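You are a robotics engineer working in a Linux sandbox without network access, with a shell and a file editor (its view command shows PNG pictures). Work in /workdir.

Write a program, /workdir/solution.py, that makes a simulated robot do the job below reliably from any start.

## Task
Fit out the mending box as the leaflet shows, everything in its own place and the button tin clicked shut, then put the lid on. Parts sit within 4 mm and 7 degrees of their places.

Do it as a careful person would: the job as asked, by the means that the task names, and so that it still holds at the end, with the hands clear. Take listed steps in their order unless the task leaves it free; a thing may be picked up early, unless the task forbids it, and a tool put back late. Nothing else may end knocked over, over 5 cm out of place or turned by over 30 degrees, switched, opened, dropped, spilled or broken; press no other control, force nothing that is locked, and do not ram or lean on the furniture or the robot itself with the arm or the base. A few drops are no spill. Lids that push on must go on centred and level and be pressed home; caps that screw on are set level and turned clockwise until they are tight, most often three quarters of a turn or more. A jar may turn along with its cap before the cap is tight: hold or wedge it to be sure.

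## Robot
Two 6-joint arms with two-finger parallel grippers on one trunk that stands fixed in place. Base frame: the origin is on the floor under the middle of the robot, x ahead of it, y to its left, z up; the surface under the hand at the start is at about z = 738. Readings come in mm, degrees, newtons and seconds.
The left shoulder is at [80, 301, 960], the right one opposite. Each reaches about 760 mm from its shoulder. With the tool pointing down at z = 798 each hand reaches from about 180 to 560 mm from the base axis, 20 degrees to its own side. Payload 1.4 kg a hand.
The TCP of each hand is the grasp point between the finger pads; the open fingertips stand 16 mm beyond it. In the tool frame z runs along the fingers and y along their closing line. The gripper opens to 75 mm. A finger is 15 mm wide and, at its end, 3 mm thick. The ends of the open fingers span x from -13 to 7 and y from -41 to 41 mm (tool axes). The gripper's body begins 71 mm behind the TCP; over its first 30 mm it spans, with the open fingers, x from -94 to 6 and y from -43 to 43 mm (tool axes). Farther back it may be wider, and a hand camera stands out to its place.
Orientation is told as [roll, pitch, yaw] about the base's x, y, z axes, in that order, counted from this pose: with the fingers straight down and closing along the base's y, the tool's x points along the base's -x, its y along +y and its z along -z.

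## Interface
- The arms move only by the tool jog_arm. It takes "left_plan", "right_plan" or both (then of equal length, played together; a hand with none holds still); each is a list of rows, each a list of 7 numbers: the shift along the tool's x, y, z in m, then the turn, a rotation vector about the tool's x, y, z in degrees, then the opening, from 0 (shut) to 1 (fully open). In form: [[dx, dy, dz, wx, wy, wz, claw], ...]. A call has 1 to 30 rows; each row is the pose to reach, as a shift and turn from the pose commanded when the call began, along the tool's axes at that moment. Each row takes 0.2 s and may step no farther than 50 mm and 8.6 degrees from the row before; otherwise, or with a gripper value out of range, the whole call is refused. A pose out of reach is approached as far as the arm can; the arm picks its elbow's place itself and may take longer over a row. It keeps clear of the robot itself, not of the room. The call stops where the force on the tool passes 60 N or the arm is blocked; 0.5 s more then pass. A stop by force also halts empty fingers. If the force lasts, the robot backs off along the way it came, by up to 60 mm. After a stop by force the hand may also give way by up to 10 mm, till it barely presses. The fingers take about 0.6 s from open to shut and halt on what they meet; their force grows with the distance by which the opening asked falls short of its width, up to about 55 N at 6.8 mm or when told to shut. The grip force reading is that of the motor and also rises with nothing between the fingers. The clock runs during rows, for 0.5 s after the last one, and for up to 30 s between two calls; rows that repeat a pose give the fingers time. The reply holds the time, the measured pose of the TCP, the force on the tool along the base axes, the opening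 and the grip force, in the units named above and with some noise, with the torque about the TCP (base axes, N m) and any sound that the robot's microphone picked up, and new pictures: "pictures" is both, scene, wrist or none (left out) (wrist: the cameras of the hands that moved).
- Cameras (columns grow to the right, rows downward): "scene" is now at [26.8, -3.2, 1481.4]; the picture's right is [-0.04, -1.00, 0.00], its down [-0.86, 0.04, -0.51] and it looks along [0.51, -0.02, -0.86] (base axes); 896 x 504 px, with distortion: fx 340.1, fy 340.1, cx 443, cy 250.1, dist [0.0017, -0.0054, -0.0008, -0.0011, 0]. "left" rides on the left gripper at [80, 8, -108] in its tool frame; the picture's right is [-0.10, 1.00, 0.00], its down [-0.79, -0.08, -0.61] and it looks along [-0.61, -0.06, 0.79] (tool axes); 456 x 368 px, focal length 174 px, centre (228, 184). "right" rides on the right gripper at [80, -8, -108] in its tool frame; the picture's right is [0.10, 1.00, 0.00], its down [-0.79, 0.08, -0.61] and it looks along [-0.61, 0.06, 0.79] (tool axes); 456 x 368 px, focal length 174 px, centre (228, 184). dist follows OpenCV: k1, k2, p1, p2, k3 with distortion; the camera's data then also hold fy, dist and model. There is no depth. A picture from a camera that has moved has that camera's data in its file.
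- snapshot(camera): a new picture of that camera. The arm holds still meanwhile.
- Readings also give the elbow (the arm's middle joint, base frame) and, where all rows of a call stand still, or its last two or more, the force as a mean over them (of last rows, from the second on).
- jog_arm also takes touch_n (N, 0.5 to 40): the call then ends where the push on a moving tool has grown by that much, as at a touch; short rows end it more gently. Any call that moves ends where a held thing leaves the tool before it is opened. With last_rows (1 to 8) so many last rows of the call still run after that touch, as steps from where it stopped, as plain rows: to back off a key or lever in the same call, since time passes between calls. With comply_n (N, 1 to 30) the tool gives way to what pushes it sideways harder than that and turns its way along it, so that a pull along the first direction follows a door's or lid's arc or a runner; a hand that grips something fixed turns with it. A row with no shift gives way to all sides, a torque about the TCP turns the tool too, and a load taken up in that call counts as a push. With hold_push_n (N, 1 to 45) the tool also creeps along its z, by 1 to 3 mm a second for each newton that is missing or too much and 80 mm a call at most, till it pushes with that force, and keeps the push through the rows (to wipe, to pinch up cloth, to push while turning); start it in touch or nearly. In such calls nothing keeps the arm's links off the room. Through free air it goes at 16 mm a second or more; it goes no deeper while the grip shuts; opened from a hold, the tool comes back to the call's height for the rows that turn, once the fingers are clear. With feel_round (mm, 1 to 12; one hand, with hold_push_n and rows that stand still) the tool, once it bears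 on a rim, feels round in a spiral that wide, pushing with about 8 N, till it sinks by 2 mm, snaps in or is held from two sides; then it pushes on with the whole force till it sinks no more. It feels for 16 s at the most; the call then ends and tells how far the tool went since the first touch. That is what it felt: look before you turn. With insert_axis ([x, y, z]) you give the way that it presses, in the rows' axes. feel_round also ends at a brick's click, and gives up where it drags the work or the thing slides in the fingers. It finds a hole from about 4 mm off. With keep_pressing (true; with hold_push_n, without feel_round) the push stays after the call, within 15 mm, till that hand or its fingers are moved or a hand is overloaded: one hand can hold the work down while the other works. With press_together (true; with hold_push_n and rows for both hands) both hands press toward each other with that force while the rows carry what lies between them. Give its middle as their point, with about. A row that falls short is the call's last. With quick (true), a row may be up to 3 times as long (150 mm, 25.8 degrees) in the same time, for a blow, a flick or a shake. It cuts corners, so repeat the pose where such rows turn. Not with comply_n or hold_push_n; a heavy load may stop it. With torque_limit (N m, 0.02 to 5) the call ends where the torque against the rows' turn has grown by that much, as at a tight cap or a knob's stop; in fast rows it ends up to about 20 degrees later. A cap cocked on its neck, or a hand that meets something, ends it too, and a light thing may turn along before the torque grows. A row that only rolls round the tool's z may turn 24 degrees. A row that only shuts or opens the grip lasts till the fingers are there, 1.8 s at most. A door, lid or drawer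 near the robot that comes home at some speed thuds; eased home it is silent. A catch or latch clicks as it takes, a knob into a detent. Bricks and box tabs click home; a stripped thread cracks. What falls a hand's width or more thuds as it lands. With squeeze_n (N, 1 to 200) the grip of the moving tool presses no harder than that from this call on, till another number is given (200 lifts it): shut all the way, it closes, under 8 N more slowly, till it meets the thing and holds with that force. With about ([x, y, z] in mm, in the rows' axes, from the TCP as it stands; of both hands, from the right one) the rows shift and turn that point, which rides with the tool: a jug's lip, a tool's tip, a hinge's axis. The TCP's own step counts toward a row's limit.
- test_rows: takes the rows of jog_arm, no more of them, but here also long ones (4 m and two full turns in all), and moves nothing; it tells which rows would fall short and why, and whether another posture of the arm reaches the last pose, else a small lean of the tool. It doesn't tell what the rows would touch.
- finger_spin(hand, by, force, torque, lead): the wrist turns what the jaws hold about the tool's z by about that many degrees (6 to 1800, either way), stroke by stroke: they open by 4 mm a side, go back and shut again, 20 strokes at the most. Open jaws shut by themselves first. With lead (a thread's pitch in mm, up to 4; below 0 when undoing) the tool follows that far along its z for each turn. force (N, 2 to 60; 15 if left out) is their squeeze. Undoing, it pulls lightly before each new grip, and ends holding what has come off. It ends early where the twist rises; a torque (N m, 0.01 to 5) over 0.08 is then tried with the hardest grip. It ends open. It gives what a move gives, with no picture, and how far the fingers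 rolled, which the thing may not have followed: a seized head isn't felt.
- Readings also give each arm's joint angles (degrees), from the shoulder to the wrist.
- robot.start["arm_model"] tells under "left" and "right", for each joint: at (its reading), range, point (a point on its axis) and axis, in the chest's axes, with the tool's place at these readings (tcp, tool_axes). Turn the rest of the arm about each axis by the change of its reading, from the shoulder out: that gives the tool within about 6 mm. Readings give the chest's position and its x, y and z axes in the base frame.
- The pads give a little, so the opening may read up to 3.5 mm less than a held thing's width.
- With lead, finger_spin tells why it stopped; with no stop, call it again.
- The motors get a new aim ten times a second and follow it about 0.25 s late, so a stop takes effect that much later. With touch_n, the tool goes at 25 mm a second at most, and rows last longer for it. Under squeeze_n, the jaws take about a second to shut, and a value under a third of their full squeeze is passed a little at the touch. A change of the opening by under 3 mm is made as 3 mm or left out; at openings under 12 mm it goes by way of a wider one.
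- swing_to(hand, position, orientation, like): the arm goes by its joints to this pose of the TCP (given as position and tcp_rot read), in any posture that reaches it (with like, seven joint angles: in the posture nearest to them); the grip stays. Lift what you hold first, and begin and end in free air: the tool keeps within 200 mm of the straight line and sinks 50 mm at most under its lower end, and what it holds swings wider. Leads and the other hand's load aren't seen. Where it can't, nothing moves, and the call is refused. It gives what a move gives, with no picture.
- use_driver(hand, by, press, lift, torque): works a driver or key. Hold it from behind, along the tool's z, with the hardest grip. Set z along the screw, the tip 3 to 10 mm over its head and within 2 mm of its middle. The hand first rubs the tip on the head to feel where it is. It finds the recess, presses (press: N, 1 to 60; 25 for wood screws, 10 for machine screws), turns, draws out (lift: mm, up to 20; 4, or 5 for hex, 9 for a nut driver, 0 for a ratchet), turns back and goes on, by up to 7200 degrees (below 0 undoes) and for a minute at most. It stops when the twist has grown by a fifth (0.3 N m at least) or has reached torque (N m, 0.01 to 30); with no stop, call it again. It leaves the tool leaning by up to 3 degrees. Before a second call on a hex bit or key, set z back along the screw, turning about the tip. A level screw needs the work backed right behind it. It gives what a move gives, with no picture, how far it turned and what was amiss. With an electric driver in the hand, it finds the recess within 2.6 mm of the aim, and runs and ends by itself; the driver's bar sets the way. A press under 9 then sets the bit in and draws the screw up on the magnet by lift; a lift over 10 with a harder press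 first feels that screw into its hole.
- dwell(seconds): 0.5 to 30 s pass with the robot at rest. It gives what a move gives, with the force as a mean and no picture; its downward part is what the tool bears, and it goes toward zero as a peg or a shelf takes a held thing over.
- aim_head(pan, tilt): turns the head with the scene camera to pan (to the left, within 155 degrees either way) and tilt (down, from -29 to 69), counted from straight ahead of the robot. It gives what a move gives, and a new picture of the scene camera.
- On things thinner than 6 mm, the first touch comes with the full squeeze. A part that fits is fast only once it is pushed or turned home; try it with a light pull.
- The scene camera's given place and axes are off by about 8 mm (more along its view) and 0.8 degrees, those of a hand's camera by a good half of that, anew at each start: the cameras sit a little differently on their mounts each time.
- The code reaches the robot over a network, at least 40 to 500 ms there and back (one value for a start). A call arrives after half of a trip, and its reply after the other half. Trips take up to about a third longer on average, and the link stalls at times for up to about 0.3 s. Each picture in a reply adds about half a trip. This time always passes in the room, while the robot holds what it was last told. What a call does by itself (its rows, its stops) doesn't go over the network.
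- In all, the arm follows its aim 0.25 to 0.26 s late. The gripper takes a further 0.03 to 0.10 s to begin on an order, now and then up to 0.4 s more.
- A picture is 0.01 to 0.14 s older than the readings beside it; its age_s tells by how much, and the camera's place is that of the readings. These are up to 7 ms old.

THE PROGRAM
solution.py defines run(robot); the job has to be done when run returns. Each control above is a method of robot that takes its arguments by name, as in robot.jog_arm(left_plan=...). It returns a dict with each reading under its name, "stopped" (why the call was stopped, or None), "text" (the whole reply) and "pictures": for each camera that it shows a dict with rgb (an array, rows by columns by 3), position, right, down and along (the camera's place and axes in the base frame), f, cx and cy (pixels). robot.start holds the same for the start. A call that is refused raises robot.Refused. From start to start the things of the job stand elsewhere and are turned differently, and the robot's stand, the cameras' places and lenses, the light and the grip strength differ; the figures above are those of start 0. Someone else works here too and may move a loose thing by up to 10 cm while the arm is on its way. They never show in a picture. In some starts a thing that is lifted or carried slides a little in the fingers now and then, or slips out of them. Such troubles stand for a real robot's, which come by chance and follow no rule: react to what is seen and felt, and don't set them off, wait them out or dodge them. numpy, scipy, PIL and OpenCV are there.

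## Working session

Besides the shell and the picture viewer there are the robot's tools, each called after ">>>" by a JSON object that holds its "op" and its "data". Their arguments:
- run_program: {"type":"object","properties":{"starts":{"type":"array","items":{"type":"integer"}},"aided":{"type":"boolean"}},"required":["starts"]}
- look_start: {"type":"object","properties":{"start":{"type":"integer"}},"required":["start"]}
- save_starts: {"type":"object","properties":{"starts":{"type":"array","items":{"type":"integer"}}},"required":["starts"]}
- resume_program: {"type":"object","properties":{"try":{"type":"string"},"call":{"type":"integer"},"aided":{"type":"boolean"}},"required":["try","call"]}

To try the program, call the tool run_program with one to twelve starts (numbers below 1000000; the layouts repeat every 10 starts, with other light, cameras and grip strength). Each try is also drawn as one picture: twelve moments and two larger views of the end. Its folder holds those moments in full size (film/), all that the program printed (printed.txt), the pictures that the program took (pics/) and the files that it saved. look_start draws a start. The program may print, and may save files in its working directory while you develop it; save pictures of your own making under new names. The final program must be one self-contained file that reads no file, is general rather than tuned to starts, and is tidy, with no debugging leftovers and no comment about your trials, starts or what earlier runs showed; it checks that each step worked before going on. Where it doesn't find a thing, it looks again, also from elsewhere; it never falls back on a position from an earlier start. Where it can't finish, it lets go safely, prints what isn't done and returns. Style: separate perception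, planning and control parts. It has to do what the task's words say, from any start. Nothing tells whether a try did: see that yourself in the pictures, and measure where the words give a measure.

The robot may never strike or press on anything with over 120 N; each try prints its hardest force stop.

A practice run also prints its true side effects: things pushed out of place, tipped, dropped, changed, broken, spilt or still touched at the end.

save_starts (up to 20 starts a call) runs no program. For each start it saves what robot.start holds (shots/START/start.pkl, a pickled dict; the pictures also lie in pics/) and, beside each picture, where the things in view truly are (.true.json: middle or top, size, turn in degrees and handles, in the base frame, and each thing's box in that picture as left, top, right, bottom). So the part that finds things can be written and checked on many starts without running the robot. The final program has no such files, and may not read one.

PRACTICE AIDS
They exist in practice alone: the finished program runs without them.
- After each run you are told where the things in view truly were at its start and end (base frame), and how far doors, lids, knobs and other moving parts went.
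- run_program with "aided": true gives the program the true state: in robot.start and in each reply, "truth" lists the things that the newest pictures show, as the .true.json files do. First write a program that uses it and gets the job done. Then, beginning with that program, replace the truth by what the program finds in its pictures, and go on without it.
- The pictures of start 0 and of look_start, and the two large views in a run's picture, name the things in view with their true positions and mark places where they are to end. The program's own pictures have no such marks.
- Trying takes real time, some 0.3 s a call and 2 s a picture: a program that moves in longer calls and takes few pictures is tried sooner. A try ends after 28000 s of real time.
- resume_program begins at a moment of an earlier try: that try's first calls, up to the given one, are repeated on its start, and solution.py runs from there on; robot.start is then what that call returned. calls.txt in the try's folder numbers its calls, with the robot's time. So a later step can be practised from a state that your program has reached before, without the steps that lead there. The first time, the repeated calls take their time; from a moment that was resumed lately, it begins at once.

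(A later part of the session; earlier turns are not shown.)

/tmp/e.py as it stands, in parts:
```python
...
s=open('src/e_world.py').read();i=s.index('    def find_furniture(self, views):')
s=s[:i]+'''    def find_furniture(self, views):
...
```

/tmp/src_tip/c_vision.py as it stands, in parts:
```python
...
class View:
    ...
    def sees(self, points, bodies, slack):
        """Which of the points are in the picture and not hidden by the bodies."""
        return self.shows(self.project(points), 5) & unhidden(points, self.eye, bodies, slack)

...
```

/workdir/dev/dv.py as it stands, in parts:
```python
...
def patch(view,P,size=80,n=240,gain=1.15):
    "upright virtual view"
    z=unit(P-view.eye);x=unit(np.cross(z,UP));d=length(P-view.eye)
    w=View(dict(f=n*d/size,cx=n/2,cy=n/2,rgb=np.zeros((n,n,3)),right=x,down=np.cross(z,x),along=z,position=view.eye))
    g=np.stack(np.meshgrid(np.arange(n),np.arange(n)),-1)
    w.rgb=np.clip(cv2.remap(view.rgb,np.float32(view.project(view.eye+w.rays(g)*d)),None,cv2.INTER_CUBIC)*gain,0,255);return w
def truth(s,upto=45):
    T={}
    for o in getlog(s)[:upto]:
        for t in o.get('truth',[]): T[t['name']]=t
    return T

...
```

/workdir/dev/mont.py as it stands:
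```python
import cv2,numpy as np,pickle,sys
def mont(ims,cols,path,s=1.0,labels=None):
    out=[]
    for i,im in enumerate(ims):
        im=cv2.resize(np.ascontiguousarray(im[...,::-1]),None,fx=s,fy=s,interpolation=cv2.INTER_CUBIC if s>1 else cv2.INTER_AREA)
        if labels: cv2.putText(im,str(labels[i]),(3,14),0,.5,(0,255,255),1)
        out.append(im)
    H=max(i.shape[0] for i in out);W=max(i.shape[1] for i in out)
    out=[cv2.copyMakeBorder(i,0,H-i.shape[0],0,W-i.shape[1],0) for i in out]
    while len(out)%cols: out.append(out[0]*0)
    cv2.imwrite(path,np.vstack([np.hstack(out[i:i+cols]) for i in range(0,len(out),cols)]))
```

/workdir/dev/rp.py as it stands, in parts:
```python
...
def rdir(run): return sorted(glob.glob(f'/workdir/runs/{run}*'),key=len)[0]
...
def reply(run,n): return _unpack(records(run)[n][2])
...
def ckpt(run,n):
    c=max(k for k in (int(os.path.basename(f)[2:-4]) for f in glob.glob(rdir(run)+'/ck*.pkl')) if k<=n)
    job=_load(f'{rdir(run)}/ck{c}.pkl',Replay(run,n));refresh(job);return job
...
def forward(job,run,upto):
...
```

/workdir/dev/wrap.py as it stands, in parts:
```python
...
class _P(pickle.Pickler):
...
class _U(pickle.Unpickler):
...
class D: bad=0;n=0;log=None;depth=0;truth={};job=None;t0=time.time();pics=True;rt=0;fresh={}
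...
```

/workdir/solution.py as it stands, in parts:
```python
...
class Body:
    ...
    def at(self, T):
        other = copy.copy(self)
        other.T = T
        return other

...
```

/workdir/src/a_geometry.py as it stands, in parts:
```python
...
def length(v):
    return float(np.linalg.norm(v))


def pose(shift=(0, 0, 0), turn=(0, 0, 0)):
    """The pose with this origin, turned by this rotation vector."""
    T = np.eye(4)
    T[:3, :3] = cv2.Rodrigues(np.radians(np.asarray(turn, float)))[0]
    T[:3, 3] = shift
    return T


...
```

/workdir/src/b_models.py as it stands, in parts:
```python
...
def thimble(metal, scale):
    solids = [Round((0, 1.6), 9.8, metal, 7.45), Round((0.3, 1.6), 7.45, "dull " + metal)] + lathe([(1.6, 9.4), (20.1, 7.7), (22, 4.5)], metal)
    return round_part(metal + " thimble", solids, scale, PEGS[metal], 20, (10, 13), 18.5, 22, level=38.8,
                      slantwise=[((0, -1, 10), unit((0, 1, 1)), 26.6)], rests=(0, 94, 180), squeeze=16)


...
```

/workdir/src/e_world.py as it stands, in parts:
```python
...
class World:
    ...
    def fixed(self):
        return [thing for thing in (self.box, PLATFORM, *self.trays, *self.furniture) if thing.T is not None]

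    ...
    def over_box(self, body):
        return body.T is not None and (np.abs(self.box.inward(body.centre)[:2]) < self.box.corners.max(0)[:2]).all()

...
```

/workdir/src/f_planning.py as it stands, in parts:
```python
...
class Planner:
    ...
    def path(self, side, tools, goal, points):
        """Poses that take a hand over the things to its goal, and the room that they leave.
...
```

View /workdir/v/m1.png

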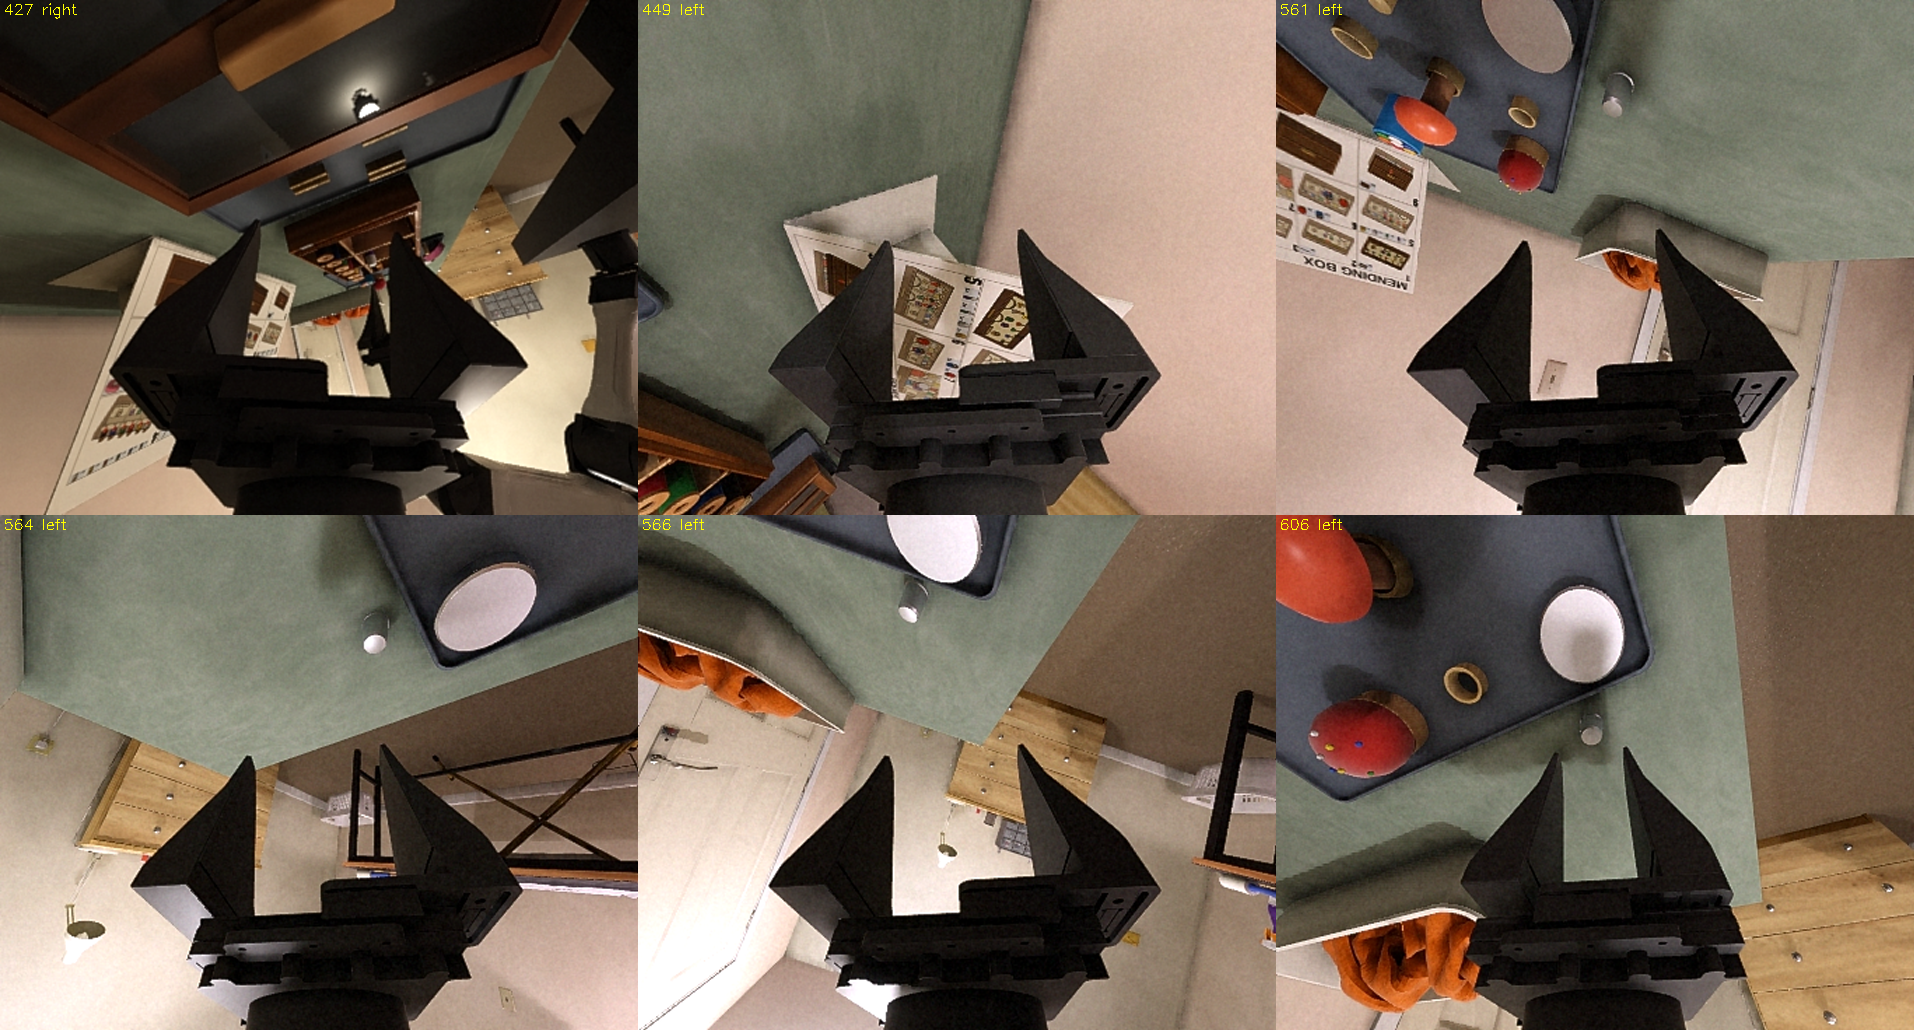

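View /workdir/v/m.png

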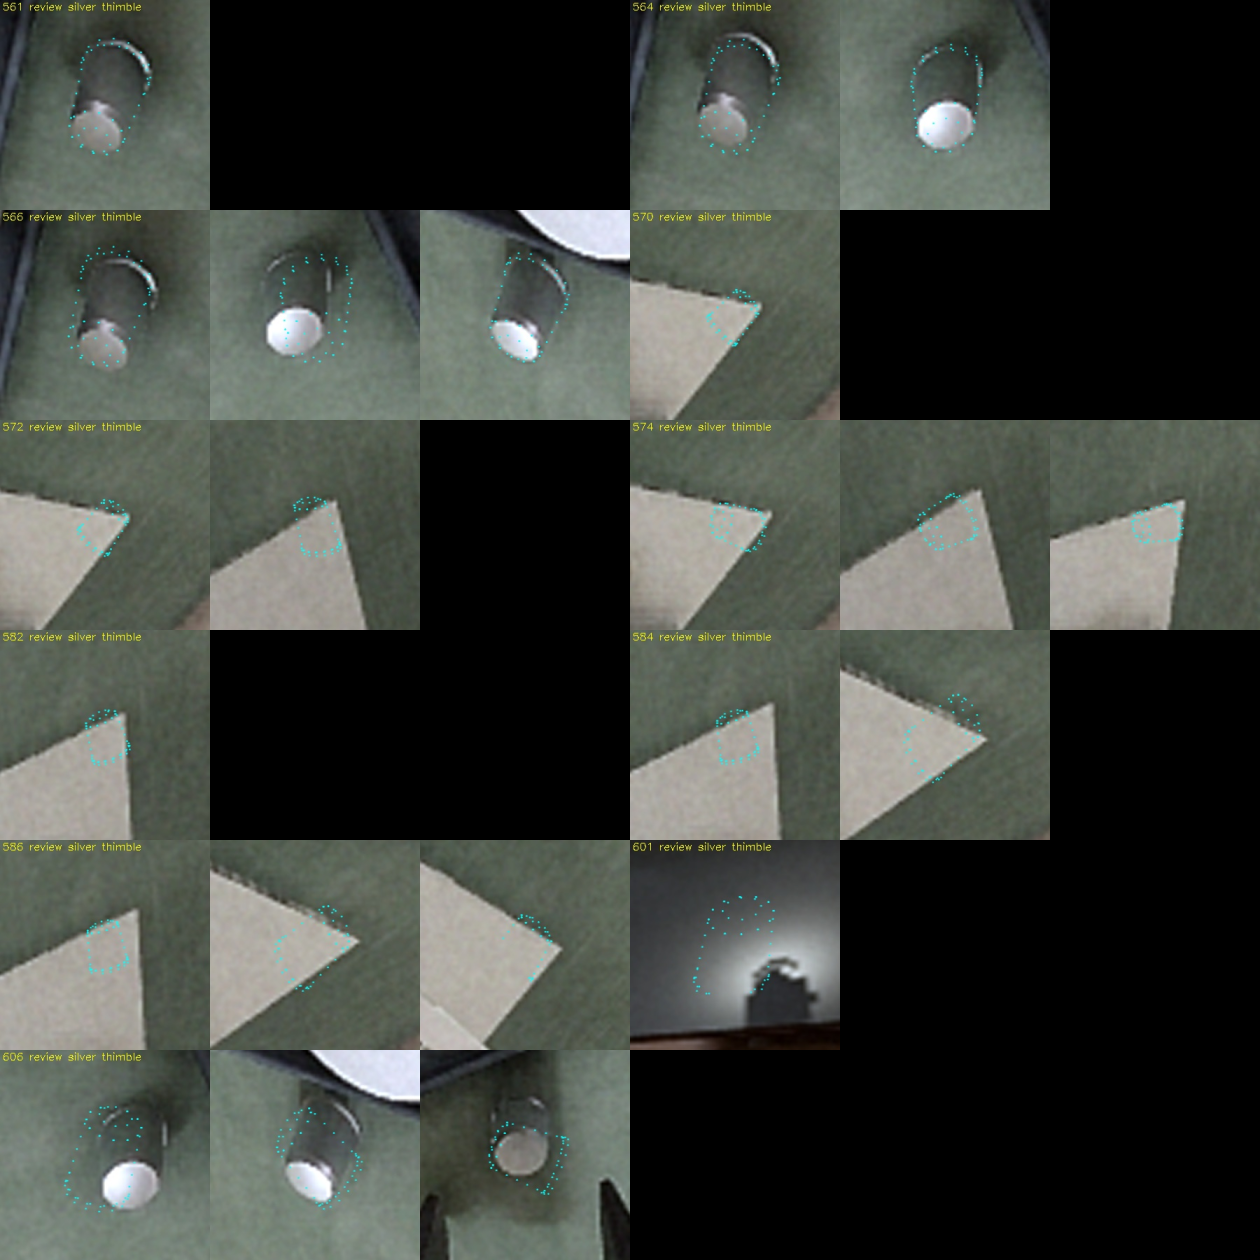

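```bash
cd /workdir && cat dev/dv.py | cut -c1-200 | head -50; cat > dev/mkset.py <<'E'
"collects views of the loose silver thimble: /tmp/set/RUN.pkl = [(n, world, view, truth)]"
exec(open('/workdir/dev/rp.py').read())
D.log=open(os.devnull,'w');os.makedirs('/tmp/set',exist_ok=True)
for run in sys.argv[1:]:
    cks=sorted(int(os.path.basename(f)[2:-4]) for f in glob.glob(rdir(run)+'/ck*.pkl'));out=[]
    for a,b in zip(cks,cks[1:]):
        job=ckpt(run,a);w=job.world
        p=[q for q in w.parts if q.name=='silver thimble'][0]
        if p.seated: break
        err=w.box.centre-D.truth['mending box'][0]['centre'];err[2]=w.table-D.truth['mending box'][0]['foot_top_z'][0]
        for n in range(a+1,b+1):
            for v in forward(job,run,n).get(n,[]):
                t=dict(D.truth['silver thimble'][0]);t['err']=err;c=np.array(t['centre'])+err
                if D.fresh['silver thimble']!=n or c[2]>w.table+34 or w.over_box(p.at(pose(c))): continue
                if v.camera!='scene' and (length(c-v.eye)>330 or v.reply[v.camera+'_grip_width']<22): continue
                if not v.sees(c[None],w.fixed()+v.hands,12)[0]: continue
                v.reply={k:x for k,x in v.reply.items() if k!='pictures'};v.spotter=None
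                out.append((n,w,v,t))
    with open(f'/tmp/set/{run}.pkl','wb') as f: _P(f).dump(out)
    print(run,len(out),flush=True)
E
(python dev/mkset.py $(cd runs; ls -d 030_*) & python dev/mkset.py $(cd runs; ls -d 031_*); wait) 2>&1 | tr '\n' ';'
```

```text
import sys,glob,pickle,time,json,os
os.environ['OMP_NUM_THREADS']=os.environ['OPENBLAS_NUM_THREADS']='1'
sys.path.insert(0,'/workdir/dev')
from mont import mont
for f in sorted(glob.glob('/workdir/src/[a-z]_*.py')): exec(compile(open(f).read(),f,'exec'),globals())
np.set_printoptions(suppress=True,linewidth=200,precision=2)
def render(view,bodies,s=1):
    W,H=view.size*s
    g=np.stack(np.meshgrid((np.arange(W)+.5)/s-.5,(np.arange(H)+.5)/s-.5),-1)
    return np.clip(trace(bodies,view.eye,view.rays(g).reshape(-1,3))[1],0,255).reshape(H,W,3).astype(np.uint8)
def overlay(view,bodies,s=3,box=None,others=(),gain=1.0,col=(0,255,255)):
    x0,y0,x1,y1=box if box is not None else (0,0,*view.size)
    M=np.array([[s,0,-x0*s+(s-1)/2],[0,s,-y0*s+(s-1)/2]],float)
    im=cv2.warpAffine(np.clip(view.rgb*gain,0,255).astype(np.uint8),M,(int((x1-x0)*s),int((y1-y0)*s)),flags=cv2.INTER_CUBIC)
    for b in bodies:
        P,Tn=b.edges(view.eye);w=b.outward(P);d=np.linalg.norm(w-view.eye,axis=1)
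        k=(trace(list(bodies)+list(others),view.eye,unit(w-view.eye))[0]>d-.3)&view.shows(view.project(w))
        for p,q in zip(view.project(b.outward(P[k]-.6*Tn[k])),view.project(b.outward(P[k]+.6*Tn[k]))):
            cv2.line(im,tuple(np.int32((M@[*p,1])*16).tolist()),tuple(np.int32((M@[*q,1])*16).tolist()),col,1,cv2.LINE_AA,4)
    return im
def around(view,P,r):
    c=view.project(np.asarray(P,float));return (c[0]-r,c[1]-r,c[0]+r,c[1]+r)
def tcp(o,side):
    T=np.eye(4);T[:3,:3]=Rotation.from_euler('xyz',o[side+'_tcp_rot'],degrees=True).as_matrix()@np.diag([-1.,1,-1]);T[:3,3]=o[side+'_position'];return T
_L={}
def getlog(s):
    if s not in _L: _L.clear();_L[s]=pickle.load(open(f'/workdir/runs/004_start{s}/log.pkl' if s<10 else '/workdir/runs/003_start3/log.pkl','rb'))
    return _L[s]
def getview(s,i):
    global CAL
    if 'CAL' not in globals(): CAL=pickle.load(open('/workdir/dev/cal1.pkl','rb'))
    o=getlog(s)[i];(c,p),=o['pictures'].items();v=View(p,c);T,B,sc=CAL[s]['T'][i];T=inverse(B)@T;T[:3,3]*=CAL[s]['scale']/sc;v.T=CAL[s]['box']@T;v.scale=CAL[s]['scale'];v.table=CAL[s]['box'][2,3]
    v.hand=[Body('hand',finger_solids(o[c+'_grip_width'])+palm_solids(75),v.T@inverse(CAL[s]['mounts'][c]))] if c!='scene' else [];return v
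def patch(view,P,size=80,n=240,gain=1.15):
    "upright virtual view"
    z=unit(P-view.eye);x=unit(np.cross(z,UP));d=length(P-view.eye)
    w=View(dict(f=n*d/size,cx=n/2,cy=n/2,rgb=np.zeros((n,n,3)),right=x,down=np.cross(z,x),along=z,position=view.eye))
    g=np.stack(np.meshgrid(np.arange(n),np.arange(n)),-1)
    w.rgb=np.clip(cv2.remap(view.rgb,np.float32(view.project(view.eye+w.rays(g)*d)),None,cv2.INTER_CUBIC)*gain,0,255);return w
def truth(s,upto=45):
    T={}
    for o in getlog(s)[:upto]:
        for t in o.get('truth',[]): T[t['name']]=t
    return T

def oldworld(s):
    "World on the exploration logs, cameras from cal1"
    v=getview(s,5);w=World(getlog(s)[0]);w.calibration.state[4]=v.scale;w.move_box(CAL[s]['box'])
    def V(i):
        v=getview(s,i);v.reply=getlog(s)[i];v.hands=v.hand+[b for c in SIDES if c!=v.camera for b in limb_bodies(c,tcp(v.reply,c))+[hand_body(75).at(tcp(v.reply,c))]];return v
030_start10 15;031_start14 15;031_start16 19;030_start12 16;030_start14 12;031_start17 25;031_start20 11;030_start15 21;031_start21 20;030_start16 62;030_start17 16;031_start25 58;030_start18 15;031_start28 55;030_start19 9;031_start29 6;030_start21 17;031_start32 9;030_start23 8;031_start33 61;
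```

```bash
cd /workdir && cat > dev/st.py <<'E'
exec(open('/workdir/dev/rp.py').read())
D.log=open(os.devnull,'w')
def items(per=6,scene=False,far=300,runs=None):
    for f in sorted(glob.glob('/tmp/set/*.pkl')):
        run=os.path.basename(f)[:-4]
        if runs and not any(run.endswith(r) for r in runs): continue
        L=[x for x in _U(open(f,'rb')).load() if (x[2].camera=='scene')==scene and (scene or length(x[2].eye-x[3]['centre'])<far)]
        for k in np.unique(np.linspace(0,len(L)-1,per).round().astype(int)) if L else ():
            n,w,v,t=L[k];i=[q.name for q in w.parts].index('silver thimble');w.parts[i]=p=thimble('silver',w.parts[i].scale)
            yield run[2:3]+'_'+run[-2:],n,w,v,t,p,np.array(t['centre'])+t['err']
def lab(im,s):
    im=np.ascontiguousarray(im.astype(np.uint8));[cv2.putText(im,x,(2,11+12*k),0,.38,(255,255,0),1) for k,x in enumerate(s.split('\n'))];return im
def sheet(ims,cols,f='/workdir/v/m.png'):
    ims=ims+[ims[0]*0]*(-len(ims)%cols);cv2.imwrite(f,np.vstack([np.hstack(ims[k:k+cols]) for k in range(0,len(ims),cols)])[...,::-1])
E
cat > /tmp/t.py <<'E'
exec(open('/workdir/dev/st.py').read())
ims=[]
for run,n,w,v,t,p,c in items(5,far=260):
    ims.append(lab(patch(v,c,56,140,1.3).rgb,f"{run} {n} t{t['tilt']} d{length(c-v.eye):.0f}"))
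sheet(ims,13);print(len(ims))
E
python /tmp/t.py
```

```text
97
```

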